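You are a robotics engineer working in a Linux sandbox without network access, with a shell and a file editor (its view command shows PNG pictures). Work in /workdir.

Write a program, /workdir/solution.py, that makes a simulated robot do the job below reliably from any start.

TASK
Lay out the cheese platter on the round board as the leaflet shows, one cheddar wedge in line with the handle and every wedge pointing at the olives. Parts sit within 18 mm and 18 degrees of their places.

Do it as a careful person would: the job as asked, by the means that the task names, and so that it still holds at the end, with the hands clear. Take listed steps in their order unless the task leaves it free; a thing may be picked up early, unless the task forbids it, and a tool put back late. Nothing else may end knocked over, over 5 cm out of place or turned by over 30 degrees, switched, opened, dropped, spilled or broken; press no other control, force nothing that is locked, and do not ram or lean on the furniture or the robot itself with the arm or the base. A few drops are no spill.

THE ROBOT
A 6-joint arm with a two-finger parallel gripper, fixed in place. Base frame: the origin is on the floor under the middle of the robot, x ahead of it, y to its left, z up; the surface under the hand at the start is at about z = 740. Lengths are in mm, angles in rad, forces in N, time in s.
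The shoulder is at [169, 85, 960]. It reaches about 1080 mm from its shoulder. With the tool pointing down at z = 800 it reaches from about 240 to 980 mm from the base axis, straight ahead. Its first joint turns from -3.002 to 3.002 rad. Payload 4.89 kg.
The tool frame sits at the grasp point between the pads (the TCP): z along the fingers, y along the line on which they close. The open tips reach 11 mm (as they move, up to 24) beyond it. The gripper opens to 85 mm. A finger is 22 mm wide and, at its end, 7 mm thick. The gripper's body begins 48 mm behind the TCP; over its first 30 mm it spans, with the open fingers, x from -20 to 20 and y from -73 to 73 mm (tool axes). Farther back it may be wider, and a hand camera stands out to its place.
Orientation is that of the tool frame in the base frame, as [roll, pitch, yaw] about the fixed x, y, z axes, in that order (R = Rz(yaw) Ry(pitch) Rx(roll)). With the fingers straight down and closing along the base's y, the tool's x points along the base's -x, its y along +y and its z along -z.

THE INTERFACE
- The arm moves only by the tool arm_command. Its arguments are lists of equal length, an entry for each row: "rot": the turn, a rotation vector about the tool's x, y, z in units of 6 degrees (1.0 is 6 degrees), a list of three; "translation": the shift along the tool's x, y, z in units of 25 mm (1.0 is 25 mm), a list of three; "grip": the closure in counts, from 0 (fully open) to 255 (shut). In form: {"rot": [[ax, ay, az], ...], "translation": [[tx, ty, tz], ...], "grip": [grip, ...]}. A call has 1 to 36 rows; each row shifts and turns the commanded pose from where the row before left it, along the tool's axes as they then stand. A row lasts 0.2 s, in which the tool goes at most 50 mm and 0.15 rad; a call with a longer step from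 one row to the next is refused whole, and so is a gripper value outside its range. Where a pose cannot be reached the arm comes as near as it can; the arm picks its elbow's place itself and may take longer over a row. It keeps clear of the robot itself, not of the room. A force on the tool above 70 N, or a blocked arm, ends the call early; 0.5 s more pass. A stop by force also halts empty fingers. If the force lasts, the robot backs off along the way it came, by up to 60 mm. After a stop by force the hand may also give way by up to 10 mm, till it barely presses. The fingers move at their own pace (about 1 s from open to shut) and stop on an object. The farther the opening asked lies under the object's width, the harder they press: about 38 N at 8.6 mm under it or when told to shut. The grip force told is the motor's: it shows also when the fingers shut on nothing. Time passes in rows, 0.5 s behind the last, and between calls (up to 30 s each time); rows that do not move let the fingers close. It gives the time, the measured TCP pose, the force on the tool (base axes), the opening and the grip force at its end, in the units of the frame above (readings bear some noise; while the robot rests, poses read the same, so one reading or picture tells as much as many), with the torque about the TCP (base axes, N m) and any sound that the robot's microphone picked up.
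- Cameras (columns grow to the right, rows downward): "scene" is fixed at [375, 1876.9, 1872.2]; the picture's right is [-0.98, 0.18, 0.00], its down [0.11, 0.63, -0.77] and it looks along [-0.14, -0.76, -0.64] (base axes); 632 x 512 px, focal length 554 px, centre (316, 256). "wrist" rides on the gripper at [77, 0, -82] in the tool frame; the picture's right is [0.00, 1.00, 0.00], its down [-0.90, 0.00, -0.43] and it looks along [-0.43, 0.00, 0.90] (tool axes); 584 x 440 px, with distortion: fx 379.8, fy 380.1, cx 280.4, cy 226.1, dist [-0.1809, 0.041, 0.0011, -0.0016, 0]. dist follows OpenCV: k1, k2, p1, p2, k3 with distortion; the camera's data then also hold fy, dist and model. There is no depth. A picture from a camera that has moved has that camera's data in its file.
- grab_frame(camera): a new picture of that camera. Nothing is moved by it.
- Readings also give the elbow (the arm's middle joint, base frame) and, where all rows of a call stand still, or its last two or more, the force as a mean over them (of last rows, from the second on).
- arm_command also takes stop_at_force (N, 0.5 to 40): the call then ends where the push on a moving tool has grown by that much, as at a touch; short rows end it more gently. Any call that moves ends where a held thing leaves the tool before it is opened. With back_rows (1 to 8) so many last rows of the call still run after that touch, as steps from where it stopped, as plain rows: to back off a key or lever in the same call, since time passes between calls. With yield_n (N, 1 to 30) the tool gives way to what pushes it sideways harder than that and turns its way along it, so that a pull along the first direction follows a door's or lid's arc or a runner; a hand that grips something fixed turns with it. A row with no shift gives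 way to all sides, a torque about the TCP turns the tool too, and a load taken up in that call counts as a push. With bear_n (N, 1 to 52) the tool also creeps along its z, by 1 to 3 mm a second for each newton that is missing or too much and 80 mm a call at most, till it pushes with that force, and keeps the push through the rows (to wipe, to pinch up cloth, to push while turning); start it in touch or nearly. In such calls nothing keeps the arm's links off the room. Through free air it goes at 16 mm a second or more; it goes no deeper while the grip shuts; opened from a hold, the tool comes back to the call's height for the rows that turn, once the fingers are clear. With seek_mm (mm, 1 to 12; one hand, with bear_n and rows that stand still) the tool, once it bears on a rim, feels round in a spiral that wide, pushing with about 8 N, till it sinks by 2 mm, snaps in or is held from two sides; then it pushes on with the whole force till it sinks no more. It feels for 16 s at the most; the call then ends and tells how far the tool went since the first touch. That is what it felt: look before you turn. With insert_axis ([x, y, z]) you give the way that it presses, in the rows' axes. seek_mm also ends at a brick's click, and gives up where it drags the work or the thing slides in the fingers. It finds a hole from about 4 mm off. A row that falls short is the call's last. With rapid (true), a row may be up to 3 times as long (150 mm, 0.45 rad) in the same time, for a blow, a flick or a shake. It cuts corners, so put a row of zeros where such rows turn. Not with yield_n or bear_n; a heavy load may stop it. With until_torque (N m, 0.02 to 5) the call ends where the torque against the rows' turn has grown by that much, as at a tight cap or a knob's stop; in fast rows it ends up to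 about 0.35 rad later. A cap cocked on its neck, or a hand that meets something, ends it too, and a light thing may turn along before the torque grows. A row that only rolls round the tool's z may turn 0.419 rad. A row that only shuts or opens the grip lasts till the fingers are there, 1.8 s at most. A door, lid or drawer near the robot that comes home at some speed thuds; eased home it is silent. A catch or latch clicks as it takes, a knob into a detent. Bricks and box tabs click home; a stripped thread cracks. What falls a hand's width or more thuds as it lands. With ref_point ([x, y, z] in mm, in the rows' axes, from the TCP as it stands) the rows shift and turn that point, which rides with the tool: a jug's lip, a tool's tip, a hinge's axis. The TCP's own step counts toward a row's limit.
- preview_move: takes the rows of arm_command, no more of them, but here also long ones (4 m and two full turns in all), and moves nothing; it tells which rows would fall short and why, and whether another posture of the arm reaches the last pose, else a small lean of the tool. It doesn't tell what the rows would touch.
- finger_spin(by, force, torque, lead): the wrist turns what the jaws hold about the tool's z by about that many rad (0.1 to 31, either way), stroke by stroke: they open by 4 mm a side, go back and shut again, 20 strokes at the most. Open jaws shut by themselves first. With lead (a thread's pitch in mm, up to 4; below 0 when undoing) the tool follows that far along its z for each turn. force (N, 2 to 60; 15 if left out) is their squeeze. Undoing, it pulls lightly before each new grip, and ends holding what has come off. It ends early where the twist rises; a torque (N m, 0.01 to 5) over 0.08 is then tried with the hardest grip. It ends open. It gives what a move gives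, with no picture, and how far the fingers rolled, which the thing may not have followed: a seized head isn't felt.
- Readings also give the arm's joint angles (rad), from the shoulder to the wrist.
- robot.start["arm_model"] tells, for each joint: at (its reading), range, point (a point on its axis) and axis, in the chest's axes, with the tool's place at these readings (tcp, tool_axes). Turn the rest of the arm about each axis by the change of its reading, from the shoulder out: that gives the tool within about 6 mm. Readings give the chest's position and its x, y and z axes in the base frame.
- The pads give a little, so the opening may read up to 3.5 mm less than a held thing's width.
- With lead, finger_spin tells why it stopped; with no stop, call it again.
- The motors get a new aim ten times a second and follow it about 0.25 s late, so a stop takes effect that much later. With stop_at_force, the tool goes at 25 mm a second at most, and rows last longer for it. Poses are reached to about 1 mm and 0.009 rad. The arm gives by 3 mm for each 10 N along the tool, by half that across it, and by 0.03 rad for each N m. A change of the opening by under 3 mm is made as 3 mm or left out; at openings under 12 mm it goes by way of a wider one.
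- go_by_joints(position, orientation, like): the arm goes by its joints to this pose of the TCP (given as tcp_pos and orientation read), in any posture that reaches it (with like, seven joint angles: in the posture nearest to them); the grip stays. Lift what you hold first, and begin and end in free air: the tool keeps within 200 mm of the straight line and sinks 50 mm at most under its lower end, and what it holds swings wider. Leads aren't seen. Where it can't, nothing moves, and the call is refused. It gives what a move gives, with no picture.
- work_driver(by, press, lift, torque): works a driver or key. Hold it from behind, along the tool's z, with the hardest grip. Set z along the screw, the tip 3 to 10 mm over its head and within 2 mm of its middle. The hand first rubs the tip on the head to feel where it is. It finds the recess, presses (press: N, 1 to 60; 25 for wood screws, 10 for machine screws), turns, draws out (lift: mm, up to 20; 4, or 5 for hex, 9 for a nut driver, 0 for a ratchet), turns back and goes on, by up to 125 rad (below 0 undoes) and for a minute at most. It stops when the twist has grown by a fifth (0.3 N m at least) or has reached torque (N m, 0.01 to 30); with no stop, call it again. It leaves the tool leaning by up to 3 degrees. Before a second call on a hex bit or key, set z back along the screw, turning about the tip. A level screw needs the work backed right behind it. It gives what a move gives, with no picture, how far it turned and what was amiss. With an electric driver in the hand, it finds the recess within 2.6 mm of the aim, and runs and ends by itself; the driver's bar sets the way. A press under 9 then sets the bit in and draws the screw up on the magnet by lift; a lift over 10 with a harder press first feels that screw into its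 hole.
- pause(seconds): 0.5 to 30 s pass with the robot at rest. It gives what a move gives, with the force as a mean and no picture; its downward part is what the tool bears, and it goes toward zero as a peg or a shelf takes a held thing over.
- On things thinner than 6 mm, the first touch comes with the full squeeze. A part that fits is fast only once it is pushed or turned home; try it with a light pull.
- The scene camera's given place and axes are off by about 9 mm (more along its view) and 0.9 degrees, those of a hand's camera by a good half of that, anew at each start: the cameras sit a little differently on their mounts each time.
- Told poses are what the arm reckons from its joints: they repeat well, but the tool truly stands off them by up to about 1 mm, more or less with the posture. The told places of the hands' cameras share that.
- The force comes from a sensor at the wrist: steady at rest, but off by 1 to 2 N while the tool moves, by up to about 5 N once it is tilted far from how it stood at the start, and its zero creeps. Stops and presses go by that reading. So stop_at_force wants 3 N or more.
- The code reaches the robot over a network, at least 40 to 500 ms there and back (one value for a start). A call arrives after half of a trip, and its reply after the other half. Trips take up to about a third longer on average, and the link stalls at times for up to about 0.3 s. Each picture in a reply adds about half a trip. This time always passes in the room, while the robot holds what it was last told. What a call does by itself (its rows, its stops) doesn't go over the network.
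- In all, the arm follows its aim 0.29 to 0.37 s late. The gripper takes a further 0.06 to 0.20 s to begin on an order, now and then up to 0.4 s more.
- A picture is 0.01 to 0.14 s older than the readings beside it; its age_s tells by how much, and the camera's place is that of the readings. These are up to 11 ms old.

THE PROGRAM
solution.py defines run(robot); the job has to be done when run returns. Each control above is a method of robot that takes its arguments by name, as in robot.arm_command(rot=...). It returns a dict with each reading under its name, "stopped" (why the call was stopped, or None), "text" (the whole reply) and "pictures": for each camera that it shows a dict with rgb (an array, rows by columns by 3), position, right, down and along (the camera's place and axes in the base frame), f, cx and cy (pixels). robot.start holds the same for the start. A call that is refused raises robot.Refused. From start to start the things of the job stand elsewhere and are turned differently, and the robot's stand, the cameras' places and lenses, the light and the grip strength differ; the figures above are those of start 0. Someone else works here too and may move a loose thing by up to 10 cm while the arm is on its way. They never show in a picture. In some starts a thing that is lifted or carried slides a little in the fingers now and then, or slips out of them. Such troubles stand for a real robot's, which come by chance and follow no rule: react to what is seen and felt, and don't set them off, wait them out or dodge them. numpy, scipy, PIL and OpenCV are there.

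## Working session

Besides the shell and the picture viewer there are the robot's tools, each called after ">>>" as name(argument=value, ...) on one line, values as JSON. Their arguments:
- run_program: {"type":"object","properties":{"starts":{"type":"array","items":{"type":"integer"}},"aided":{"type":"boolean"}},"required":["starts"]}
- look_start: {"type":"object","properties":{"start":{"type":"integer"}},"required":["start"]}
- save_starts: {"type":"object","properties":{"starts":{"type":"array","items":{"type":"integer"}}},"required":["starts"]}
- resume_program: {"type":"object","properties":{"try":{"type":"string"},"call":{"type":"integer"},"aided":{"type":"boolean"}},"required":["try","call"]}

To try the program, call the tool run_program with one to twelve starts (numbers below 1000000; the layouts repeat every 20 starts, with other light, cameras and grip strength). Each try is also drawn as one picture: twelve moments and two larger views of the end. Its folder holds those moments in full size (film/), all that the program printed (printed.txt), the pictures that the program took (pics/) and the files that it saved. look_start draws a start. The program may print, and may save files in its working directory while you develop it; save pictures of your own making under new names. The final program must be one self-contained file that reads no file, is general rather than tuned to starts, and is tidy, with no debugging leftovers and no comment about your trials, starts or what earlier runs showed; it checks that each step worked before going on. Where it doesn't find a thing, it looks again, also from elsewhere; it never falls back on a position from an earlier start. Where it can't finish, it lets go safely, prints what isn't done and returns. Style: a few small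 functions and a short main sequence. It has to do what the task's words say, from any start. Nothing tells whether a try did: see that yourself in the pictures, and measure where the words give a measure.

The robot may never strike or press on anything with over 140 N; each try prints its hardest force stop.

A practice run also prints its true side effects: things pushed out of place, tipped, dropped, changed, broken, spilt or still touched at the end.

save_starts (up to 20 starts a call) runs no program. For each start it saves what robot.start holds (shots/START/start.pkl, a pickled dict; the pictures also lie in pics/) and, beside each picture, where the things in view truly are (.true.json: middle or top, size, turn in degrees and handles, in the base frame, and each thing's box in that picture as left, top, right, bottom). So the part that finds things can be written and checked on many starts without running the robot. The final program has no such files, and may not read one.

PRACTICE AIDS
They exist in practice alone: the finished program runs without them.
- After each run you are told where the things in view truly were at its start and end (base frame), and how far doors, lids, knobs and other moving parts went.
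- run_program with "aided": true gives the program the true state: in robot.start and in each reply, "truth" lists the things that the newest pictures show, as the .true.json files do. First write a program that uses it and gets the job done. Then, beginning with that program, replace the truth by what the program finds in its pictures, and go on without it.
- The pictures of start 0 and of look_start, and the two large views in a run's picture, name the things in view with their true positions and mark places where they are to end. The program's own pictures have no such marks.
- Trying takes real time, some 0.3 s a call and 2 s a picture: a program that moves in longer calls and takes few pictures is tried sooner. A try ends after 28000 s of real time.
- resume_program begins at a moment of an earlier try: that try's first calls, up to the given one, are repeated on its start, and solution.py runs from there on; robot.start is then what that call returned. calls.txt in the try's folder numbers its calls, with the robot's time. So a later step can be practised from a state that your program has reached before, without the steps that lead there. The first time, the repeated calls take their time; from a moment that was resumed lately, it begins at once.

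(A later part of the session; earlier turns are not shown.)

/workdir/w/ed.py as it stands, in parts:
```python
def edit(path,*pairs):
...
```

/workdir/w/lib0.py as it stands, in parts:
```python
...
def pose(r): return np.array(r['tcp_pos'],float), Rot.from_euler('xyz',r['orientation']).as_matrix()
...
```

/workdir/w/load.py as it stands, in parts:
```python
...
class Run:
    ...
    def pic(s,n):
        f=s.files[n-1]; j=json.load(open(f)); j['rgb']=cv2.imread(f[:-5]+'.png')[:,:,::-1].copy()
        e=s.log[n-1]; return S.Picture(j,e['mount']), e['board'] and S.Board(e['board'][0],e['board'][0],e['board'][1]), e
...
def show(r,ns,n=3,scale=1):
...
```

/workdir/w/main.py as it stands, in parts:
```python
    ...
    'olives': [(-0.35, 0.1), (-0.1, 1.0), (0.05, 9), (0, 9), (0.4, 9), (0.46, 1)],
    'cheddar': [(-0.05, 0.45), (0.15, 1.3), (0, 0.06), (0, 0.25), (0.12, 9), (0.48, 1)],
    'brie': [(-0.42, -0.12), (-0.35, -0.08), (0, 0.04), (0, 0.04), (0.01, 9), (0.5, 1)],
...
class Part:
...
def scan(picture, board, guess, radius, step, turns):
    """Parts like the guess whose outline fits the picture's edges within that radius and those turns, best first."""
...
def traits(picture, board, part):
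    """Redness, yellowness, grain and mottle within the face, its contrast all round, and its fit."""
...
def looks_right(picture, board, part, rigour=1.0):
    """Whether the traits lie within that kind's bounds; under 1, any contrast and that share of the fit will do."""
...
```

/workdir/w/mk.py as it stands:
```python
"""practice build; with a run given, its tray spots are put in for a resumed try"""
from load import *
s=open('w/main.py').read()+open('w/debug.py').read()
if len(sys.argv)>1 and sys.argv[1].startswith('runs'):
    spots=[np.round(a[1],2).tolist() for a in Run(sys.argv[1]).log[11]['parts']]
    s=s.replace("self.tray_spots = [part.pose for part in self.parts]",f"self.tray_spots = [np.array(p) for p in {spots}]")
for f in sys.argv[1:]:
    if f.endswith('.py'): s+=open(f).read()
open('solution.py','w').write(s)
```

```bash
cd /workdir; sed -n 460,960p w/main.py
```

```text
        joint = wrist - 100 * link / np.linalg.norm(link)
        return plane, np.hypot(joint[:2] @ unit(plane), joint[2])

    def reachable(self):
        plane, stretch = self.posture()
        return stretch < STRETCH and abs(wrap(self.heading - plane)) < 2.9 and apart(self.point, FIRST_JOINT) > 220

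    def drawn_in(self):
        """This pose, moved toward the base as far as the arm is too short for it."""
        plane, stretch = self.posture()
        return self.moved(min(STRETCH - stretch, 0) * np.append(unit(plane), 0))


class Arm:
    def __init__(self, robot):
        self.robot, self.counts = robot, 0
        self.read(robot.start)

    def read(self, reply):
        self.width, self.squeeze = reply['gripper_width'], reply['grip_force']
        self.axes = Rotation.from_euler('xyz', reply['orientation']).as_matrix()
        heading = np.arctan2(self.axes[1, 1], self.axes[0, 1]) - QUARTER
        lean = np.arctan2(self.axes[:2, 2] @ unit(heading), -self.axes[2, 2])
        self.hand = Hand(np.array(reply['tcp_pos'], float), heading, lean)

    def send(self, turns, shifts, **options):
        """Runs rows of turns (rad) and shifts (mm); False if they were stopped."""
        for i in range(0, len(turns), 36):
            rows = slice(i, i + 36)
            reply = self.robot.arm_command(rot=(np.degrees(turns[rows]) / 6).tolist(),
                                           translation=(shifts[rows] / 25).tolist(),
                                           grip=[self.counts] * len(turns[rows]), **options)
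            self.read(reply)
            if reply['stopped']:
                return False
        return True

    def go(self, goal, step=40, via=(), **options):
        """Moves in straight lines, turning the way that keeps the last joint off its limit; whether it got there."""
        start = self.hand
        before, after = start.posture()[0], goal.posture()[0]
        turn = after + wrap(goal.heading - after) - before - wrap(start.heading - before)
        tilt, corners = goal.lean - start.lean, np.array([start.point, *via, goal.point])
        count = int(np.hypot(distances(corners)[-1] / step, np.hypot(turn, tilt) / 0.13)) + 2
        path = [Hand(point, start.heading + turn * t, start.lean + tilt * t).drawn_in()
                for point, t in zip(spaced(corners, count), np.linspace(0, 1, count))][1:]
        frames = np.array([self.axes] + [hand.axes for hand in path])
        turns = Rotation.from_matrix(frames[:-1].transpose(0, 2, 1) @ frames[1:]).as_rotvec()
        shifts = np.einsum('ni,nij->nj', np.diff([hand.point for hand in [start] + path], axis=0), frames[:-1])
        return self.send(turns, shifts, **options) and np.linalg.norm(self.hand.point - goal.point) < 12

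    def lower(self, goal):
        """Goes down gently till there or in touch; gives the height left."""
        self.go(goal, step=4, stop_at_force=4)
        return self.hand.point[2] - goal.point[2]

    def ask_opening(self, width):
        self.counts = int(np.clip(round((85 - width) * 3), 0, 255))

    def grip(self, width):
        self.ask_opening(width)
        for _ in range(3):
            if self.send(np.zeros((4, 3)), np.zeros((4, 3))):
                return

    def view(self, point, distance, heading):
        """Aims the camera at a point of the table, from as straight above as the arm reaches."""
        self.ask_opening(85)
        for tilt in np.radians(np.arange(0, 51, 10)):
            hand = Hand(None, heading, tilt - np.radians(25.5))
            camera = np.append(point[:2] - distance * np.sin(tilt) * unit(heading), BOARD_Z + distance * np.cos(tilt))
            hand = hand._replace(point=camera - hand.axes @ [77, 0, -82])
            if hand.reachable():
                return self.go(hand)
        return False


# ---------------------------------------------------------------- planning a move

Move = namedtuple('Move', 'cost part goal width pick place blocker')
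CRAMPED, TAKEN = 1.5, 10.0          # costs: a finger would land on a neighbour; something lies on the goal
LEANS = [0, 8, -8, -14, -20, -25, -30, -35, -40]


def span(shape, offset):
    """The middle and the width of what lies between the pads when the hand heads that way over a part."""
    along, across = turned(outline(shape.outline[0], 600)[0], -offset).T
    low, high = np.percentile(across[abs(along) <= 11], [0, 100])
    return (low + high) / 2, high - low


def grasp(part, floor, offset, lean, middle, width):
    """The hand that holds the part, a pot by its rim, with the finger tips just clear of the floor."""
    tip = 24 - 13.3 * ((width - 12) / 73) ** 2
    height = tip * np.cos(lean) + 11 * abs(np.sin(lean)) + 3.5
    waist, heading = part.shape.seen_at if part.name in POTS else 11, part.pose[2] + offset
    point = part.pose[:2] + turned(np.array([(waist - height) * np.tan(lean), middle]), heading)
    return Hand(np.append(point, floor + height), heading, lean)


def crowding(hand, width, edges):
    """For each outline, a cost that grows as the open fingers come near it."""
    along, across = abs(turned(edges - hand.point[:2], -hand.heading)).T
    gaps = np.array([along - 11 - 15 * abs(hand.lean), abs(across - width / 2 - 9) - 9])
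    clearance = (np.linalg.norm(gaps.clip(0), axis=0) + gaps.max(0).clip(max=0)).min(0).clip(max=15)
    return 0.3 * (2 - clearance).clip(0) + 0.02 * (15 - clearance)


def effort(hand, width, edges, board, misses):
    """The cost of a grasp: endless out of reach, and high among other things or where the same one has failed."""
    if not (hand.reachable() and hand.raised(65).reachable()) or board.under_leaflet(hand.wrist):
        return np.inf
    twist = abs(wrap(hand.heading - hand.posture()[0]))
    failures = sum(apart(miss.point, hand.point) < 8 and abs(wrap(miss.heading - hand.heading, np.pi)) < 0.15
                   for miss in misses)
    return crowding(hand, width, edges).sum() + 0.08 * twist + 0.7 * failures


def plan(part, goal, others, board, misses):
    """The cheapest way to take the part to the goal, or None; with the neighbour that is in its way, if any."""
    edges = np.array([other.edge for other in others]).reshape(-1, 60, 2)
    taken = TAKEN * (apart(edges[:, :, None], goal.edge).min((1, 2)) < 3)
    rim = placed(disc(2 * BOARD_RADIUS)[0], board.pose)

    def best(thing, lean, period):
        floor = board.foot(thing)
        around = edges if floor >= BOARD_Z else np.vstack([edges, rim[None]])
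        hands = [grasp(thing, floor, np.radians(heading) + spin, np.radians(lean), middle, width)
                 for spin in np.arange(0, 6.28, period or np.radians(15))]
        return min(((effort(hand, width, around, board, misses), hand) for hand in hands), key=lambda pair: pair[0])

    shape, moves = part.shape, []
    for heading, cost in shape.grips.items():
        middle, width = span(shape, np.radians(heading))
        for first, last in [shape.swings[heading]] if heading in (shape.swings or ()) else zip(LEANS, LEANS):
            taking, pick = best(part, first, shape.period)
            laying, place = best(goal, last, 0 if part.tipped else shape.period)
            if taking + laying < np.inf:
                trouble = taken + crowding(pick, width, edges) + crowding(place, width, edges)
                blocker = others[trouble.argmax()] if trouble.max(initial=0) > CRAMPED else None
                moves.append(Move(cost + taking + laying + taken.sum() + 2 * abs(pick.lean),
                                  part, goal, width, pick, place, blocker))
                break
    return min(moves, key=lambda move: move.cost, default=None)


def skyline(part, others, board, cell=3.0, size=500):
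    """A function that gives the least height at which the part's foot, and the fingers, pass over points."""
    def index(points):
        return np.rint((points - board.pose[:2]) / cell + size / 2).astype(np.int32).clip(0, size - 1)

    def widened(by):
        across = 2 * round((apart(part.edge, part.pose).max() + by) / cell) + 1
        return cv2.dilate(tops, cv2.getStructuringElement(cv2.MORPH_ELLIPSE, (across, across)))

    unseen = 30 if STOCK - Counter(thing.name for thing in [part, *others]) else 0      # it may lie anywhere
    tops = np.full((size, size), BOARD_Z + unseen, np.float32)
    for other in others:
        top = max(board.foot(other) + other.shape.height, BOARD_Z + unseen)
        cv2.fillConvexPoly(tops, index(other.edge), float(top))
    least = np.maximum(widened(2) + HEADROOM, widened(12) + 3).T
    return lambda points: least[tuple(np.moveaxis(index(points), -1, 0))]


def route(move, others, board):
    """A low way for the held part's foot: round the other things where it can, else over them."""
    height = skyline(move.part, others, board)
    ring = unit(np.radians(np.arange(-90, 270, 15)))
    far_side = np.minimum(205 * ring[:13], [185, 205])          # on the near side the table ends
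    stops = np.vstack([move.part.pose[:2], move.goal.pose[:2], placed(np.vstack([140 * ring, far_side]), board.pose)])
    lines = np.linspace(stops[:, None], stops, 80)
    risk = 0.3 * (height(lines) - BOARD_Z - HEADROOM) + 2 * (abs(apart(lines, board.pose) - BOARD_RADIUS) < 18)
    costs = apart(stops[:, None], stops) * (1 + risk.mean(0)) + 5
    previous, order = shortest_path(costs, indices=0, return_predecessors=True)[1], [1]
    while order[0] != 0:
        order.insert(0, previous[order[0]])
    points = spaced(stops[order], 150)
    way = distances(points)
    return at_height(points, (height(points) - (abs(way[:, None] - way) - 15).clip(0)).max(1))


# ---------------------------------------------------------------- the job

class Platter:
    """What is known of the board and the parts, and the steps that change it."""

    def __init__(self, robot):
        self.robot, self.arm = robot, Arm(robot)
        self.mount, self.board = np.zeros(6), None
        self.parts, self.tray_spots, self.misses = [], [], []
        self.searched_out = STOCK   # the count of parts that a whole search has left as it was

    @property
    def stock(self):
        return Counter(part.name for part in self.parts)

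    def snap(self):
        return Picture(self.robot.grab_frame(camera='wrist')['pictures']['wrist'], self.mount)

    def view_board(self, centre, turn=0.0):
        heading = bearing(centre) + turn
        self.arm.view(centre[:2] + 45 * unit(heading), 440, heading)
        return self.snap()

    def find_board(self):
        """Sweeps the table for the board; gives its rough pose and a picture of it from above."""
        for distance, direction in [(d, a) for d in (450, 330) for a in (-0.25, 0.45, -0.95, 1.15)]:
            self.arm.go(Hand(np.append(FIRST_JOINT + distance * unit(direction), 1200), direction, 0.0))
            pose, rim, _ = spot_board(self.snap())
            for turn in (0, -1.2, 1.2) if rim > 0.4 else ():
                picture = self.view_board(pose, turn)
                pose, rim, handle = spot_board(picture)
                if rim > 0.55 and handle > 0.65:
                    return pose, picture
        raise Stuck('the board was not found')

    def calibrate(self):
        """Fits the board's pose and the camera's mount together, from views all round, high and low."""
        for _ in range(3):
            pose, picture = self.find_board()
            wood = np.nanmedian(picture.sample(at_height(grid(pose[:2], 110, 3), BOARD_Z)), (0, 1))[1:]
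            pictures = [picture, self.view_board(pose, -1.6), self.view_board(pose, 1.6)]
            for ahead, aside, turn in ((100, 0, 2.0), (40, 130, 0.0), (100, 0, 0.0), (40, -130, 0.0), (100, 0, -2.2)):
                heading = bearing(pose) + turn
                spot = pose[:2] + turned(np.array([ahead, aside]), heading)
                self.arm.go(Hand(np.append(spot, BOARD_Z + 100), heading, 0.0))
                pictures.append(self.snap())
            x, share = fit_board(pictures, np.append(pose, self.mount), (16, 8, 3))
            if share > 0.35:
                self.mount, self.board = x[3:], Board(x[:3], x[:3], wood)
                return
        raise Stuck('the board could not be measured')

    def take_stock(self, picture, radius):
        """Brings the list of parts up to date with a picture; whether all that should show were still there."""
        in_view = [old for old in self.parts if picture.shows(old) and apart(old.pose, picture.centre) < radius]
        fresh = [measure(picture, self.board, old) for old in in_view]
        self.parts = [old for old in self.parts if old not in in_view] + list(filter(None, fresh))
        lost = [name for name in STOCK - self.stock if name in TIPPED and self.tray_spots]
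        found = find_parts(picture, self.board, radius, LEAFLET) + find_parts(picture, self.board, radius, lost, True)
        for part in sorted(found, key=lambda part: (part.name not in POTS, -part.fit)):
            if not self.board.under_leaflet(part.pose) and not any(map(part.overlaps, self.parts)):
                self.parts.append(part)
        return None not in fresh

    def check_board(self):
        """Measures the board and all that lies on it anew, from a second side if something seems gone."""
        for turn in (0.0, -1.2):
            picture = self.view_board(self.board.pose, turn)
            pose, share = fit_board([picture], self.board.pose, (6, 3))
            if share < 0.6:
                pose, picture = self.find_board()
                pose, _ = fit_board([picture], pose, (6, 3))
            self.board.pose = pose
            if self.take_stock(picture, 240):
                return

    def survey(self, point, turn=0.0):
        heading = bearing(point) + turn
        if not self.board.under_leaflet(point) and self.arm.view(point[:2] + 35 * unit(heading), 380, heading):
            self.take_stock(self.snap(), 260)

    def lookouts(self):
        """Points to survey, with turns of the hand: the trays on both sides of the board first."""
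        trays = [(0, 330), (0, -330)]
        spots = trays + [(0, 0), (120, 380), (120, -380), (-170, 330), (-170, -330), (-220, 0), (0, 480), (0, -480)]
        return [(placed(np.array(spot), self.board.found_at), turn)
                for spot, turn in zip(trays + spots + trays, [0, 0] + [-1.3] * len(spots) + [1.3, 1.3])]

    def survey_trays(self):
        for lookout in self.lookouts()[:2]:
            self.survey(*lookout)
        self.tray_spots = [part.pose for part in self.parts]
        self.search(self.board.pose)

    def search(self, near):
        """Looks round, first near that point, till every part is accounted for."""
        elsewhere = sorted(self.lookouts(), key=lambda lookout: apart(lookout[0], near))
        for lookout in [(near, turn) for turn in (0, -1.3, 1.3)] + elsewhere:
            if self.stock in (STOCK, self.searched_out):
                return
            self.survey(*lookout)
        self.searched_out = self.stock

    def open_places(self, name, tolerance=NEAR_ENOUGH):
        return [goal for goal in self.board.places(name) if all(goal.error(p) >= tolerance for p in self.parts)]

    def loose(self, name):
        return [part for part in self.parts
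                if part.name == name and all(part.error(goal) >= NEAR_ENOUGH for goal in self.board.places(name))]

    def parking(self, part):
        """Free spots on the trays in easy reach, to put a part out of the way or to set it upright."""
        edges = np.vstack([other.edge for other in self.parts if other is not part])
        return [Part(part.name, spot) for spot in self.tray_spots
                if apart(edges, spot).min() > 45 and apart(spot, FIRST_JOINT) < 860]

    def best_move(self, part, goals):
        others = [other for other in self.parts if other is not part]
        moves = filter(None, (plan(part, goal, others, self.board, self.misses) for goal in goals))
        return min(moves, key=lambda move: move.cost + apart(part.pose, move.goal.pose) / 1000, default=None)

    def unblocked(self, move):
        """That move, or first one that takes the thing in its way to its own place or back to a tray."""
        if move and move.blocker:
            stray = move.blocker in self.loose(move.blocker.name) and not move.blocker.tipped
            goals = self.open_places(move.blocker.name) if stray else []
            clearing = self.best_move(move.blocker, goals + self.parking(move.blocker))
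            if clearing and clearing.cost < move.cost:
                return self.unblocked(clearing)
        return move if move and move.cost < TAKEN else None

    def next_move(self, name):
        """A move toward laying that kind, for the loose part nearest the board's middle; looks round if need be."""
        for lookout in [None] + self.lookouts():
            if lookout:
                self.survey(*lookout)
            goals = self.open_places(name)
            if not goals:
                break
            for part in sorted(self.loose(name), key=lambda part: apart(part.pose, self.board.pose)):
                move = self.unblocked(self.best_move(part, self.parking(part) if part.tipped else goals))
                if move:
                    return move
        return None

    def approach(self, move):
        """Comes down over the part, measuring it till two looks agree; gives the move made exact, or None."""
        self.arm.ask_opening(move.width + 12)
        for height in (65, 38, 38, 38):
            self.arm.go(move.pick.raised(height))
            picture, old = self.snap(), move.part
            guesses = [old] + [replace(old, perch=perch) for perch in (10, 20) if height == 65]
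            part = next(filter(None, (measure(picture, self.board, guess) for guess in guesses)), None)
            self.parts.remove(old)
            if part is None:
                return None
            self.parts.append(part)
            move = self.best_move(part, [move.goal])
            if move is None or move.cost >= TAKEN:
                return None
            self.arm.ask_opening(move.width + 12)
            if height == 38 and part.error(old) < 3.5 and abs(wrap(move.pick.heading - self.arm.hand.heading)) < 0.2:
                return move
        return None

    def pick(self, move):
        """Lowers the open fingers round the part and closes them; whether they hold it."""
        self.arm.go(move.pick.raised(38))
        by_its_tip = move.part.tipped and move.width > 60        # that lies on the floor, so feel for the floor
        self.arm.lower(move.pick.raised(-18 if by_its_tip else 0))
        if self.arm.hand.point[2] - move.pick.point[2] > (0 if by_its_tip else move.part.shape.height - 12):
            return False
        if by_its_tip:
            self.arm.go(self.arm.hand.raised(4))
        self.arm.grip(move.width - (3.8 if move.part.name in SOFT else 6.5))
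        return self.arm.width < move.width + 3 and (self.arm.squeeze > 1.5 or move.part.name == 'ham')

    def carry(self, move):
        """Takes the held part to its goal and sets it down; False if it didn't get there."""
        start = self.arm.hand
        end = move.place.raised(max(start.point[2] - move.pick.point[2], 0))
        via = route(move, self.parts, self.board) + (end.point[2] - self.board.foot(move.goal)) * UP
        arrived = (self.arm.go(start.raised(via[0, 2] - start.point[2]), step=12)
                   and self.arm.go(end.raised(via[-1, 2] - end.point[2]), step=25, via=via[3:-3]))
        if arrived:
            self.arm.lower(end)
        elif self.arm.squeeze > 1.5:
            self.arm.lower(self.arm.hand.raised(end.point[2] - self.arm.hand.point[2] - 16))
        return arrived

    def lay(self, move):
        """Makes one move, and leaves the hand open and clear whatever comes of it."""
        move = self.approach(move)
        if move is None:
            return
        held = self.pick(move)
        if held:
            self.parts.remove(move.part)
        if not (held and self.carry(move)):
            self.misses.append(move.pick)
        elif not move.part.tipped:
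            self.parts.append(move.goal)
        self.arm.grip(move.width + 11)
        self.arm.go(self.arm.hand.raised(max(BOARD_Z + 85 - self.arm.hand.point[2], 0)), step=20)

    def lay_kind(self, name):
        for _ in range(STOCK[name] + 3):
            move = self.next_move(name)
            if move is None:
                return
            self.lay(move)
            last_at = self.arm.hand.point
            self.check_board()
            self.search(last_at)

    def undone(self):
        return [name for name in LEAFLET for _ in self.open_places(name, TOLERANCE)]


def run(robot):
    platter = Platter(robot)
    arm = platter.arm
    try:
        arm.go(arm.hand.raised(max(1150 - arm.hand.point[2], 0)))
        platter.calibrate()
        platter.survey_trays()
        rounds = Counter()
        while due := [name for name in LEAFLET if platter.open_places(name) and rounds[name] < 3]:
            rounds[due[0]] += 1
            platter.lay_kind(due[0])
        undone = platter.undone()
        print('Not in place: ' + ', '.join(undone) if undone else 'The platter is laid out.')
    except (Stuck, robot.Refused) as trouble:
        print('The platter is not finished:', trouble)
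```

```bash
cd /workdir; export OMP_NUM_THREADS=1 OPENBLAS_NUM_THREADS=1; PYTHONPATH=w python w/mk.py; wc -l solution.py; cp w/main.py w/main_v3.py; cat w/load.py; cat w/ed.py
```

```text
942 solution.py
import sys,glob,json,pickle,cv2,numpy as np,warnings
sys.path.insert(0,'w'); warnings.simplefilter('ignore')
import main as S
np.set_printoptions(precision=3,suppress=True,linewidth=170)
class Run:
    def __init__(s,d):
        s.d=d if d.startswith('runs') else sorted(glob.glob(f'runs/*_start{d}'))[-1]
        s.log=pickle.load(open(s.d+'/log.pkl','rb')); s.files=sorted(glob.glob(s.d+'/pics/*_wrist.json'),key=lambda f:int(f.split('/')[-1].split('_')[0]))[-len(s.log):]  # may be gone
    def pic(s,n):
        f=s.files[n-1]; j=json.load(open(f)); j['rgb']=cv2.imread(f[:-5]+'.png')[:,:,::-1].copy()
        e=s.log[n-1]; return S.Picture(j,e['mount']), e['board'] and S.Board(e['board'][0],e['board'][0],e['board'][1]), e
def sheet(ims,n=3,out='w/a.png'):
    ims=list(ims)
    while len(ims)%n: ims.append(ims[0]*0)
    cv2.imwrite(out,np.vstack([np.hstack(ims[r:r+n]) for r in range(0,len(ims),n)]))
def show(r,ns,n=3,scale=1):
    ims=[]
    for i in ns:
        p,b,e=r.pic(i); im=p.shot['rgb'][:,:,::-1].copy()
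        for a in e['parts']:
            t=S.Part(*a)
            for q in p.project(S.at_height(t.edge[::3],b.foot(t)+t.shape.seen_at)): cv2.circle(im,tuple(q.astype(int).tolist()),1,(0,255,0),-1)
        cv2.putText(im,f"{i} {e['tag']}",(5,20),0,.6,(255,0,0),2); ims.append(cv2.resize(im,None,fx=scale,fy=scale,interpolation=cv2.INTER_AREA))
    sheet(ims,n)
def edit(path,*pairs):
    s=open(path).read()
    for a,b in pairs:
        if isinstance(a,tuple):
            i=s.index(a[0]); j=s.index(a[1],i); s=s[:i]+b+s[j:]
        else:
            assert s.count(a)==1,(s.count(a),a); s=s.replace(a,b)
    open(path,'w').write(s)Traceback (most recent call last):
  File "/workdir/w/mk.py", line 2, in <module>
    from load import *
  File "/workdir/w/load.py", line 1, in <module>
    import sys,glob,json,pickle,cv2,numpy as np,warnings
ModuleNotFoundError: No module named 'cv2'
```

>>> run_program(starts=[24,29,31,34,23,40], aided=true)

```text
start 24: the program ran to its end; ended at 231 s after 121 calls; force stops 0; side effects: none; picture: runs/028_start24/film.png
truly, at the start (base frame, mm): round board middle [629.0, -205.0, 748.0], turned -135.0 degrees; small olive bowl middle [460.0, -481.0, 761.0], turned -133.0 degrees; thick cheddar wedge middle [948.0, 51.0, 754.0], turned -41.0 degrees; thick brie wedge middle [874.0, 116.0, 755.0], turned -38.0 degrees; cranberry cheese bar middle [803.0, 178.0, 753.0], turned -126.0 degrees; ham roll middle [353.0, -277.0, 753.0], turned -136.0 degrees; honey pot middle [467.0, -385.0, 758.0], turned -133.0 degrees; salami rose middle [407.0, -328.0, 756.0], turned -133.0 degrees; thick cheddar wedge middle [899.0, -5.0, 754.0], turned -37.0 degrees; thick brie wedge middle [826.0, 60.0, 755.0], turned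 -41.0 degrees; cranberry cheese bar middle [754.0, 122.0, 753.0], turned -130.0 degrees; ham roll middle [302.0, -331.0, 753.0], turned -133.0 degrees; almond pot middle [407.0, -430.0, 758.0], turned -133.0 degrees; salami rose middle [356.0, -382.0, 756.0], turned -83.0 degrees; thick cheddar wedge middle [851.0, -60.0, 754.0], turned -33.0 degrees; thick brie wedge middle [777.0, 4.0, 755.0], turned -44.0 degrees
truly, at the end (base frame, mm): round board middle [629.0, -205.0, 748.0], turned -135.0 degrees; small olive bowl middle [609.0, -185.0, 773.0], turned -104.0 degrees; thick cheddar wedge middle [535.0, -205.0, 766.0], turned -165.0 degrees; thick brie wedge middle [556.0, -131.0, 767.0], turned 136.0 degrees; cranberry cheese bar middle [803.0, 178.0, 753.0], turned -126.0 degrees; ham roll middle [353.0, -277.0, 753.0], turned -136.0 degrees; honey pot middle [467.0, -385.0, 758.0], turned -133.0 degrees; salami rose middle [407.0, -328.0, 756.0], turned -133.0 degrees; thick cheddar wedge middle [630.0, -111.0, 766.0], turned 76.0 degrees; thick brie wedge middle [590.0, -257.0, 767.0], turned -105.0 degrees; cranberry cheese bar middle [754.0, 122.0, 753.0], turned -130.0 degrees; ham roll middle [302.0, -331.0, 753.0], turned -133.0 degrees; almond pot middle [407.0, -430.0, 758.0], turned -133.0 degrees; salami rose middle [356.0, -382.0, 756.0], turned -83.0 degrees; thick cheddar wedge middle [665.0, -240.0, 766.0], turned -44.0 degrees; thick brie wedge middle [683.0, -165.0, 767.0], turned 15.0 degrees
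Not in place: honey, almonds, cranberries, rose, rose, rose, bar, bar, bar, ham, ham, ham
 0 events
time 230.6 cpu 20 pics 32 worst [('brie', 2.4), ('cheddar', 2.3), ('cheddar', 1.9)]

start 29: the program ran to its end; ended at 261 s after 121 calls; force stops 0; side effects: none; picture: runs/028_start29/film.png
truly, at the start (base frame, mm): round board middle [629.0, -134.0, 748.0], turned -135.0 degrees; small olive bowl middle [444.0, -400.0, 761.0], turned -130.0 degrees; thick cheddar wedge middle [956.0, 126.0, 754.0], turned -35.0 degrees; thick brie wedge middle [876.0, 183.0, 755.0], turned -32.0 degrees; cranberry cheese bar middle [798.0, 238.0, 753.0], turned -120.0 degrees; ham roll middle [326.0, -202.0, 753.0], turned -133.0 degrees; honey pot middle [445.0, -304.0, 758.0], turned -130.0 degrees; salami rose middle [382.0, -250.0, 756.0], turned -130.0 degrees; thick cheddar wedge middle [913.0, 66.0, 754.0], turned -31.0 degrees; thick brie wedge middle [833.0, 123.0, 755.0], turned -35.0 degrees; cranberry cheese bar middle [755.0, 178.0, 753.0], turned -124.0 degrees; ham roll middle [278.0, -259.0, 753.0], turned -130.0 degrees; almond pot middle [388.0, -353.0, 758.0], turned -130.0 degrees; salami rose middle [334.0, -307.0, 756.0], turned -80.0 degrees; thick cheddar wedge middle [870.0, 6.0, 754.0], turned -27.0 degrees; thick brie wedge middle [790.0, 63.0, 755.0], turned -38.0 degrees
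truly, at the end (base frame, mm): round board middle [629.0, -134.0, 748.0], turned -135.0 degrees; small olive bowl middle [610.0, -115.0, 773.0], turned -101.0 degrees; thick cheddar wedge middle [533.0, -133.0, 766.0], turned -166.0 degrees; thick brie wedge middle [553.0, -57.0, 767.0], turned 136.0 degrees; cranberry cheese bar middle [798.0, 238.0, 753.0], turned -120.0 degrees; ham roll middle [326.0, -202.0, 753.0], turned -133.0 degrees; honey pot middle [445.0, -304.0, 758.0], turned -130.0 degrees; salami rose middle [382.0, -250.0, 756.0], turned -130.0 degrees; thick cheddar wedge middle [629.0, -36.0, 766.0], turned 75.0 degrees; thick brie wedge middle [589.0, -188.0, 767.0], turned -106.0 degrees; cranberry cheese bar middle [755.0, 178.0, 753.0], turned -124.0 degrees; ham roll middle [278.0, -259.0, 753.0], turned -130.0 degrees; almond pot middle [388.0, -353.0, 758.0], turned -130.0 degrees; salami rose middle [334.0, -307.0, 756.0], turned -80.0 degrees; thick cheddar wedge middle [663.0, -167.0, 766.0], turned -45.0 degrees; thick brie wedge middle [684.0, -93.0, 767.0], turned 14.0 degrees
Not in place: honey, almonds, cranberries, rose, rose, rose, bar, bar, bar, ham, ham, ham
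 0 events
time 260.5 cpu 19 pics 32 worst [('cheddar', 3.4), ('brie', 3.0), ('cheddar', 1.5)]

start 31: the program ran to its end; ended at 251 s after 121 calls; force stops 0; side effects: none; picture: runs/028_start31/film.png
truly, at the start (base frame, mm): round board middle [629.0, -275.0, 748.0], turned -135.0 degrees; small olive bowl middle [459.0, -575.0, 761.0], turned -131.0 degrees; thick cheddar wedge middle [959.0, -14.0, 754.0], turned -38.0 degrees; thick brie wedge middle [882.0, 46.0, 755.0], turned -35.0 degrees; cranberry cheese bar middle [808.0, 105.0, 753.0], turned -123.0 degrees; ham roll middle [342.0, -377.0, 753.0], turned -134.0 degrees; honey pot middle [461.0, -479.0, 758.0], turned -131.0 degrees; salami rose middle [398.0, -425.0, 756.0], turned -131.0 degrees; thick cheddar wedge middle [914.0, -73.0, 754.0], turned -34.0 degrees; thick brie wedge middle [837.0, -12.0, 755.0], turned -38.0 degrees; cranberry cheese bar middle [762.0, 47.0, 753.0], turned -127.0 degrees; ham roll middle [294.0, -433.0, 753.0], turned -131.0 degrees; almond pot middle [404.0, -528.0, 758.0], turned -131.0 degrees; salami rose middle [350.0, -481.0, 756.0], turned -81.0 degrees; thick cheddar wedge middle [868.0, -131.0, 754.0], turned -30.0 degrees; thick brie wedge middle [791.0, -70.0, 755.0], turned -41.0 degrees
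truly, at the end (base frame, mm): round board middle [629.0, -275.0, 748.0], turned -135.0 degrees; small olive bowl middle [607.0, -255.0, 773.0], turned -121.0 degrees; thick cheddar wedge middle [530.0, -277.0, 766.0], turned -165.0 degrees; thick brie wedge middle [552.0, -202.0, 767.0], turned 134.0 degrees; cranberry cheese bar middle [808.0, 105.0, 753.0], turned -123.0 degrees; ham roll middle [342.0, -377.0, 753.0], turned -134.0 degrees; honey pot middle [461.0, -479.0, 758.0], turned -131.0 degrees; salami rose middle [398.0, -425.0, 756.0], turned -131.0 degrees; thick cheddar wedge middle [627.0, -181.0, 766.0], turned 75.0 degrees; thick brie wedge middle [588.0, -330.0, 767.0], turned -105.0 degrees; cranberry cheese bar middle [762.0, 47.0, 753.0], turned -127.0 degrees; ham roll middle [294.0, -433.0, 753.0], turned -131.0 degrees; almond pot middle [404.0, -528.0, 758.0], turned -131.0 degrees; salami rose middle [350.0, -481.0, 756.0], turned -81.0 degrees; thick cheddar wedge middle [663.0, -311.0, 766.0], turned -46.0 degrees; thick brie wedge middle [683.0, -236.0, 767.0], turned 16.0 degrees
Not in place: honey, almonds, cranberries, rose, rose, rose, bar, bar, bar, ham, ham, ham
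 0 events
time 250.6 cpu 19 pics 32 worst [('cheddar', 3.3), ('brie', 2.3), ('olives', 1.5)]

start 34: the program ran to its end; ended at 258 s after 123 calls; force stops 0; side effects: none; picture: runs/028_start34/film.png
truly, at the start (base frame, mm): round board middle [489.0, 350.0, 748.0], turned -90.0 degrees; small olive bowl middle [561.0, 8.0, 761.0], turned -95.0 degrees; thick cheddar wedge middle [549.0, 748.0, 754.0], turned 2.0 degrees; thick brie wedge middle [451.0, 745.0, 755.0], turned 5.0 degrees; cranberry cheese bar middle [356.0, 743.0, 753.0], turned -83.0 degrees; ham roll middle [350.0, 100.0, 753.0], turned -98.0 degrees; honey pot middle [506.0, 87.0, 758.0], turned -95.0 degrees; salami rose middle [424.0, 94.0, 756.0], turned -95.0 degrees; thick cheddar wedge middle [550.0, 674.0, 754.0], turned 6.0 degrees; thick brie wedge middle [453.0, 672.0, 755.0], turned 2.0 degrees; cranberry cheese bar middle [358.0, 669.0, 753.0], turned -87.0 degrees; ham roll middle [344.0, 27.0, 753.0], turned -95.0 degrees; almond pot middle [488.0, 14.0, 758.0], turned -95.0 degrees; salami rose middle [417.0, 20.0, 756.0], turned -45.0 degrees; thick cheddar wedge middle [552.0, 600.0, 754.0], turned 10.0 degrees; thick brie wedge middle [454.0, 598.0, 755.0], turned -1.0 degrees
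truly, at the end (base frame, mm): round board middle [490.0, 350.0, 748.0], turned -90.0 degrees; small olive bowl middle [461.0, 350.0, 773.0], turned -49.0 degrees; thick cheddar wedge middle [426.0, 285.0, 766.0], turned -120.0 degrees; thick brie wedge middle [500.0, 286.0, 767.0], turned -59.0 degrees; cranberry cheese bar middle [356.0, 743.0, 753.0], turned -83.0 degrees; ham roll middle [350.0, 100.0, 753.0], turned -98.0 degrees; honey pot middle [506.0, 87.0, 758.0], turned -95.0 degrees; salami rose middle [424.0, 94.0, 756.0], turned -95.0 degrees; thick cheddar wedge middle [425.0, 416.0, 766.0], turned 120.0 degrees; thick brie wedge middle [387.0, 352.0, 767.0], turned 180.0 degrees; cranberry cheese bar middle [358.0, 669.0, 753.0], turned -87.0 degrees; ham roll middle [344.0, 27.0, 753.0], turned -95.0 degrees; almond pot middle [488.0, 14.0, 758.0], turned -95.0 degrees; salami rose middle [417.0, 20.0, 756.0], turned -45.0 degrees; thick cheddar wedge middle [538.0, 351.0, 766.0], turned 0.0 degrees; thick brie wedge middle [501.0, 417.0, 767.0], turned 60.0 degrees
Not in place: honey, almonds, cranberries, rose, rose, rose, bar, bar, bar, ham, ham, ham
 0 events
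time 257.2 cpu 19 pics 33 worst [('cheddar', 3.5), ('brie', 3.2), ('brie', 2.6)]

start 23: the program ran to its end; ended at 278 s after 134 calls; force stops 0; side effects: none; picture: runs/028_start23/film.png
truly, at the start (base frame, mm): round board middle [770.0, -205.0, 748.0], turned -135.0 degrees; small olive bowl middle [585.0, -491.0, 761.0], turned -133.0 degrees; thick cheddar wedge middle [1085.0, 58.0, 754.0], turned -43.0 degrees; thick brie wedge middle [1013.0, 124.0, 755.0], turned -40.0 degrees; cranberry cheese bar middle [943.0, 189.0, 753.0], turned -128.0 degrees; ham roll middle [475.0, -289.0, 753.0], turned -136.0 degrees; honey pot middle [590.0, -395.0, 758.0], turned -133.0 degrees; salami rose middle [529.0, -339.0, 756.0], turned -133.0 degrees; thick cheddar wedge middle [1035.0, 3.0, 754.0], turned -39.0 degrees; thick brie wedge middle [963.0, 70.0, 755.0], turned -43.0 degrees; cranberry cheese bar middle [893.0, 134.0, 753.0], turned -132.0 degrees; ham roll middle [425.0, -343.0, 753.0], turned -133.0 degrees; almond pot middle [531.0, -441.0, 758.0], turned -133.0 degrees; salami rose middle [479.0, -393.0, 756.0], turned -83.0 degrees; thick cheddar wedge middle [985.0, -51.0, 754.0], turned -35.0 degrees; thick brie wedge middle [913.0, 15.0, 755.0], turned -46.0 degrees
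truly, at the end (base frame, mm): round board middle [770.0, -205.0, 748.0], turned -135.0 degrees; small olive bowl middle [752.0, -184.0, 773.0], turned -103.0 degrees; thick cheddar wedge middle [674.0, -203.0, 766.0], turned -162.0 degrees; thick brie wedge middle [698.0, -130.0, 767.0], turned 134.0 degrees; cranberry cheese bar middle [943.0, 188.0, 753.0], turned -128.0 degrees; ham roll middle [475.0, -289.0, 753.0], turned -136.0 degrees; honey pot middle [590.0, -395.0, 758.0], turned -133.0 degrees; salami rose middle [529.0, -339.0, 756.0], turned -133.0 degrees; thick cheddar wedge middle [771.0, -109.0, 766.0], turned 75.0 degrees; thick brie wedge middle [732.0, -258.0, 767.0], turned -106.0 degrees; cranberry cheese bar middle [893.0, 134.0, 753.0], turned -132.0 degrees; ham roll middle [425.0, -343.0, 753.0], turned -133.0 degrees; almond pot middle [531.0, -441.0, 758.0], turned -133.0 degrees; salami rose middle [479.0, -393.0, 756.0], turned -83.0 degrees; thick cheddar wedge middle [805.0, -238.0, 766.0], turned -45.0 degrees; thick brie wedge middle [825.0, -163.0, 767.0], turned 15.0 degrees
Not in place: honey, almonds, cranberries, rose, rose, rose, bar, bar, bar, ham, ham, ham
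 241.0 #31 CARRY False [ 90.2 130.4  21.4] 23.2 0.0 1 events
time 277.6 cpu 27 pics 35 worst [('cheddar', 3.0), ('brie', 2.3), ('brie', 2.2)]

start 40: the program ran to its end; ended at 439 s after 167 calls; force stops 0; side effects: none; picture: runs/028_start40/film.png
truly, at the start (base frame, mm): round board middle [664.0, -240.0, 748.0], turned -135.0 degrees; small olive bowl middle [488.0, -520.0, 761.0], turned -137.0 degrees; thick cheddar wedge middle [980.0, -3.0, 754.0], turned -52.0 degrees; thick brie wedge middle [920.0, 75.0, 755.0], turned -49.0 degrees; cranberry cheese bar middle [862.0, 150.0, 753.0], turned -137.0 degrees; ham roll middle [394.0, -310.0, 753.0], turned -140.0 degrees; honey pot middle [501.0, -425.0, 758.0], turned -137.0 degrees; salami rose middle [444.0, -364.0, 756.0], turned -137.0 degrees; thick cheddar wedge middle [922.0, -48.0, 754.0], turned -48.0 degrees; thick brie wedge middle [862.0, 29.0, 755.0], turned -52.0 degrees; cranberry cheese bar middle [804.0, 105.0, 753.0], turned -141.0 degrees; ham roll middle [340.0, -360.0, 753.0], turned -137.0 degrees; almond pot middle [438.0, -466.0, 758.0], turned -137.0 degrees; salami rose middle [390.0, -415.0, 756.0], turned -87.0 degrees; thick cheddar wedge middle [863.0, -93.0, 754.0], turned -44.0 degrees; thick brie wedge middle [803.0, -16.0, 755.0], turned -55.0 degrees
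truly, at the end (base frame, mm): round board middle [664.0, -240.0, 748.0], turned -135.0 degrees; small olive bowl middle [645.0, -220.0, 773.0], turned -108.0 degrees; thick cheddar wedge middle [571.0, -240.0, 766.0], turned -164.0 degrees; thick brie wedge middle [625.0, -294.0, 767.0], turned -103.0 degrees; cranberry cheese bar middle [862.0, 150.0, 753.0], turned -137.0 degrees; ham roll middle [394.0, -310.0, 753.0], turned -140.0 degrees; honey pot middle [501.0, -425.0, 758.0], turned -137.0 degrees; salami rose middle [444.0, -364.0, 756.0], turned -137.0 degrees; thick cheddar wedge middle [665.0, -145.0, 766.0], turned 75.0 degrees; thick brie wedge middle [590.0, -164.0, 767.0], turned 136.0 degrees; cranberry cheese bar middle [804.0, 105.0, 753.0], turned -141.0 degrees; ham roll middle [340.0, -360.0, 753.0], turned -137.0 degrees; almond pot middle [438.0, -466.0, 758.0], turned -137.0 degrees; salami rose middle [390.0, -415.0, 756.0], turned -87.0 degrees; thick cheddar wedge middle [700.0, -274.0, 766.0], turned -44.0 degrees; thick brie wedge middle [720.0, -200.0, 767.0], turned 16.0 degrees
Not in place: honey, almonds, cranberries, rose, rose, rose, bar, bar, bar, ham, ham, ham
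 164.0 #24 TRUTH moved thick cheddar wedge [863.0, -93.0, 754.0] [866.0, -53.0, 754.0] -43.0 0
 164.0 #24 LOST at hover cheddar [864.4 -91.7   5.5]
 167.6 #25 CHECK oli1 che2 bri3 hon1 alm1 cra1 ros3 bar3 ham3 worst ('olives', 1.1)
 385.1 #47 CARRY False [297.  369.4  22.9] 22.8 0.1
 392.4 #48 CHECK oli1 che3 bri2 hon1 alm1 cra1 ros3 bar3 ham3 worst ('cheddar', 2.1) 5 events
time 438.8 cpu 124 pics 52 worst [('brie', 3.0), ('brie', 1.7), ('cheddar', 1.6)]
```

```bash
cd /workdir; export OMP_NUM_THREADS=1 OPENBLAS_NUM_THREADS=1; python - <<'E'
import sys; sys.path.insert(0,'w')
from load import *
r=Run('runs/028_start40'); show(r,[24,26,27,28,29,30],3)
E
```

```text
(no output)
```

View /workdir/w/a.png

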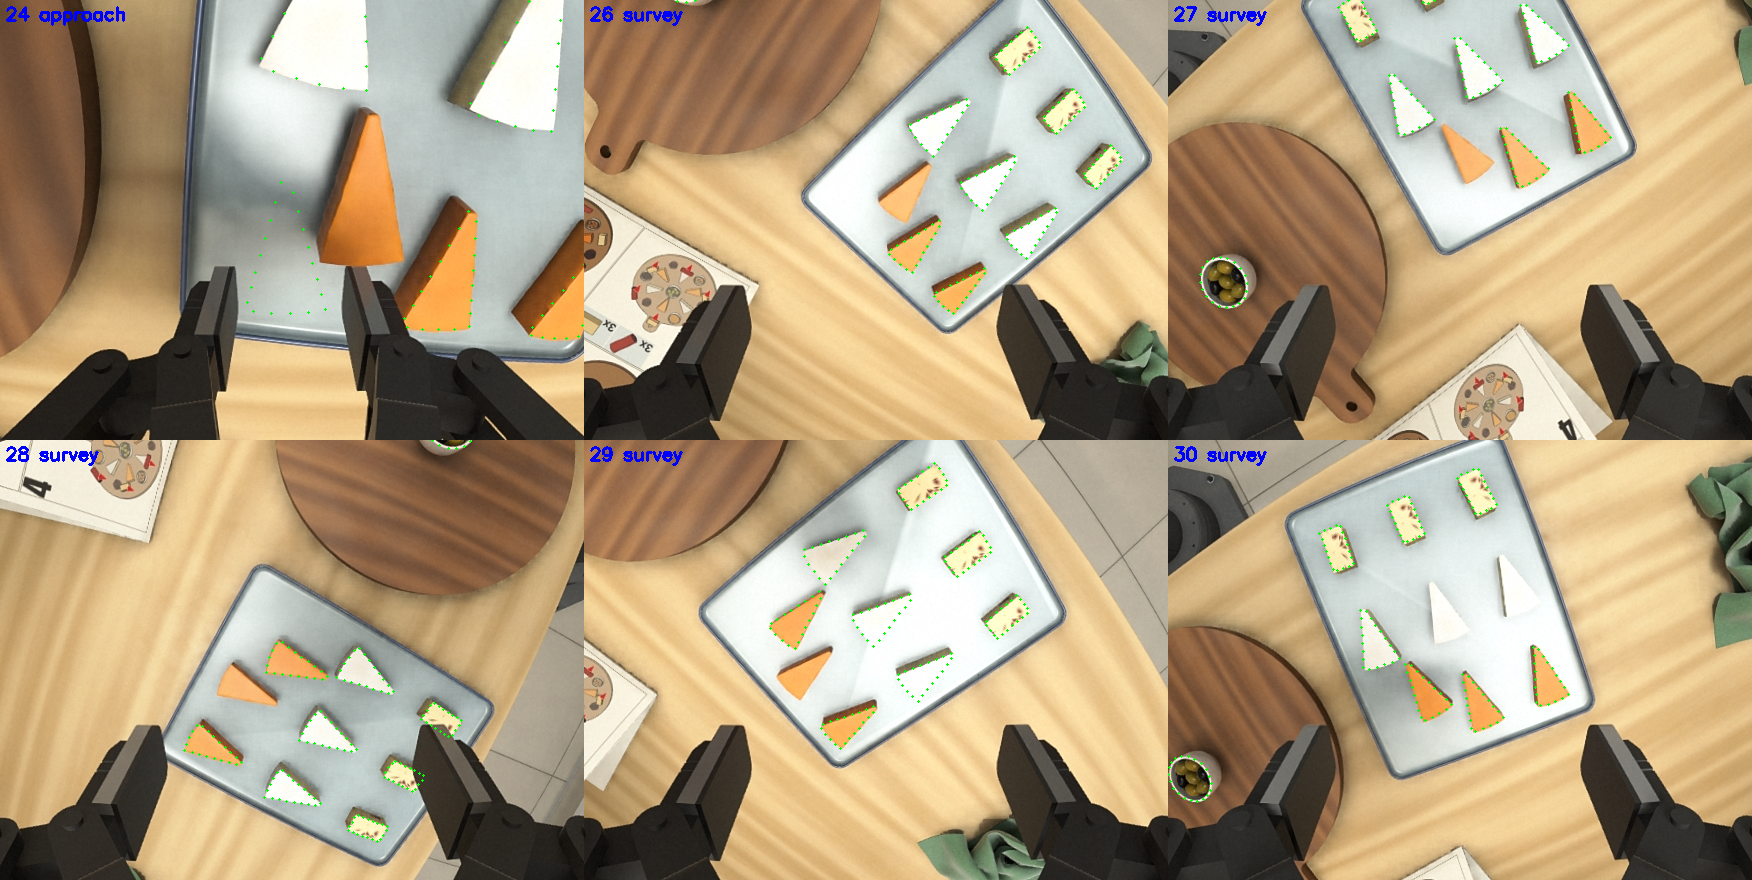

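```bash
cd /workdir; export OMP_NUM_THREADS=1 OPENBLAS_NUM_THREADS=1; python - <<'E'
import sys; sys.path.insert(0,'w')
from load import *
r=Run('runs/028_start40')
for n in (26,27,28,29,30):
    p,b,e=r.pic(n)
    print(n,b.wood)
    for t in e['truth']:
        if 'cheddar' in t['name']:
            g=S.Part('cheddar',np.array([*t['centre'][:2],np.radians(t['yaw'])]))
            best=S.scan(p,b,g,8,.75,np.arange(-9,10,1.5))[:1]
            for q in best: print('  ',q.pose,S.traits(p,b,q),S.looks_right(p,b,q))
E
cat w/score.py; cat w/ev.py
```

```text
26 [0.287 0.294]
   [980.75   -1.5    -0.908] [0.032 0.333 0.005 0.027 0.683 0.735] True
   [922.    -46.5    -0.838] [-0.01   0.214  0.005  0.027  0.564  0.704] True
   [866.75 -51.5   -0.75] [-0.041  0.137  0.003  0.017  0.481  0.665] False
27 [0.287 0.294]
   [981.5    -1.5    -0.908] [0.019 0.195 0.005 0.025 0.573 0.674] True
   [922.75  -46.5    -0.838] [-0.016  0.129  0.004  0.019  0.489  0.686] False
   [866.   -51.5   -0.75] [0.021 0.174 0.004 0.035 0.532 0.704] True
28 [0.287 0.294]
   [981.5    -2.25   -0.908] [0.03  0.232 0.006 0.029 0.602 0.713] True
   [922.75  -47.25   -0.838] [-0.001  0.133  0.004  0.016  0.497  0.684] False
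   [866.75 -52.25  -0.75] [0.08  0.228 0.006 0.044 0.613 0.685] True
29 [0.287 0.294]
   [980.75   -1.5    -0.908] [0.032 0.321 0.004 0.031 0.672 0.72 ] True
   [922.    -46.5    -0.838] [0.031 0.278 0.005 0.02  0.621 0.682] True
   [866.   -51.5   -0.75] [0.074 0.28  0.005 0.027 0.657 0.633] True
30 [0.287 0.294]
   [981.5    -1.5    -0.908] [0.02  0.218 0.004 0.027 0.59  0.663] True
   [922.75  -45.75   -0.838] [0.093 0.309 0.006 0.03  0.673 0.63 ] True
   [866.75 -51.5   -0.75] [0.171 0.466 0.007 0.042 0.863 0.727] True
"""true final errors of aided runs, from the last logged truth"""
from ev import *
for d in sys.argv[1:]:
    r=Run(d); T=r.log[-1]['truth']; t=T[0]; h=np.radians(t['yaw']+90); b=S.Board(np.append(np.array(t['centre'][:2])-28.5*S.unit(h),h),None,None)
    E=sorted([(round(float(min(q.error(g) for g in b.places(q.name))),1),q.name) for q in truths(r.log[-1])])[::-1]
    print(d,len(E),E[:3],[(t['name'],t['tilt']) for t in T if t['tilt']>=5])
"""traits and measure errors of true parts in logged pictures"""
from load import *
from multiprocessing import Pool
cv2.setNumThreads(1)
NAME={'olive':'olives','cheddar':'cheddar','brie':'brie','bar':'bar','ham':'ham','honey':'honey','almond':'almonds','rose':'rose','cranberry pot':'cranberries'}
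def truths(e):
    out=[]
    for t in e['truth'] or []:
        k=[v for n,v in NAME.items() if n in t['name']]
        if k and t['tilt']<5 and (abs(t['foot_top_z'][0]-744)<1.5 or abs(t['foot_top_z'][0]-756)<1.5):
            out.append(S.Part(k[0],np.array([*t['centre'][:2],np.radians(t['yaw']+(90 if k[0] in('bar','ham') else 0))])))
    return out
def job(a):
    d,n=a; r=RUNS[d]; p,b,e=r.pic(n); rows=[]
    if b is None: return rows
    T=truths(e)+[S.Part(nm,ps) for nm,ps in e['parts'] if nm=='cranberries' and e['tag']!='pick']
    if e['truth']:
        t=e['truth'][0]; h=np.radians(t['yaw']+90); off=b.pose[:2]-(np.array(t['centre'][:2])-28.5*S.unit(h))
        for q in T:
            if q.name!='cranberries': q.pose[:2]+=off
    for t in T:
        k=S.KINDS[t.name]; u,v=p.project(S.at_height(t.edge,b.floor(t.pose)+k.seen_at)).T
        near=np.hypot(*(t.pose[:2]-e['hand'][0][:2]))<15 and e['tag'] in('approach','pick')
        if not near and not(u.min()>12 and u.max()<572 and v.min()>12 and v.max()<275): continue
        if e['tag'] in('approach','pick') and not near: continue
        turns=np.radians(np.arange(-9,10,1.5)) if k.period else np.zeros(1)
        c=S.scan(p,b,t.name,t.pose,7,.75,t.pose[2]+turns)[:1]; q=c[0] if c else t
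        rows.append(dict(d=d,n=n,tag=e['tag'],k=t.name,fit=q.fit,err=q.pose-t.pose,tr=S.traits(p,b,q),ok=S.measure(p,b,t) is not None,strict=S.looks_right(p,b,q),on=b.floor(t.pose)==756,heading=e['hand'][1]))
    return rows
if __name__=='__main__':
    import os; exec(os.environ.get('X',''))
    every=int(sys.argv[1]); RUNS={d:Run(d) for d in sys.argv[2:]}
    J=[(d,n) for d,r in RUNS.items() for n in range(1,len(r.log)+1) if r.log[n-1]['tag'] in('approach','pick') or r.log[n-1]['tag']=='survey' and n<30 or n%every==0]
    rows=sum(Pool(2).map(job,J,4),[]); pickle.dump(rows,open('w/rows.pkl','wb'))
    np.set_printoptions(precision=2,suppress=True,linewidth=200)
    for k in S.KINDS:
        for tags in(('survey','check_board'),('approach',),('pick',)):
            R=[r for r in rows if r['k']==k and r['tag'] in tags]
            if not R: continue
            g=lambda s:np.array([r[s] for r in R]); tr=g('tr')
            print(f"{k[:7]:7} {tags[0][:4]} n{len(R):3} ok{g('ok').mean():.2f} str{g('strict').mean():.2f} fit",np.percentile(g('fit'),[0,5,50]),'err',np.percentile(np.hypot(*g('err')[:,:2].T),[50,100]).round(1),np.degrees(abs(g('err')[:,2]).max()).round(),' '.join(f"{a:.2f}..{b:.2f}" for a,b in zip(np.nanmin(tr,0),np.nanmax(tr,0))))
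```

```bash
cd /workdir; export OMP_NUM_THREADS=1 OPENBLAS_NUM_THREADS=1; python - <<'E'
import sys; sys.path.insert(0,'w')
from ed import edit
edit('w/main.py',("""    'cheddar': [(-0.05, 0.45), (0.15, 1.3), (0, 0.06), (0, 0.25), (0.12, 9), (0.48, 1)],""","""    'cheddar': [(-0.12, 0.45), (0.04, 1.3), (0, 0.06), (0, 0.25), (0.12, 9), (0.48, 1)],"""))
edit('w/ev.py',
("for nm,ps in e['parts'] if nm=='cranberries'","for nm,ps,tp in e['parts'] if not tp and nm=='cranberries'"),
("k=S.KINDS[t.name]","k=t.shape"),
("""        turns=np.radians(np.arange(-9,10,1.5)) if k.period else np.zeros(1)
        c=S.scan(p,b,t.name,t.pose,7,.75,t.pose[2]+turns)[:1]""","""        c=S.scan(p,b,t,7,.75,np.arange(-9,10,1.5))[:1]"""),
("for k in S.KINDS:","for k in S.UPRIGHT:"))
E
python w/mk.py && wc -l solution.py && grep -c "0.04, 1.3" solution.py && tail -3 solution.py
```

```text
936 solution.py
1
        print('\n'.join(loud[:6]), len(loud), 'events')
        print('time', T(), 'cpu', round(time.process_time() - t0), 'pics', len(log), 'worst', sorted(state.get('err', []), key=lambda e: -e[1])[:3])
        open('log.txt', 'w').write('\n'.join(lines) + '\n'); pickle.dump(log, open('log.pkl', 'wb'))
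```

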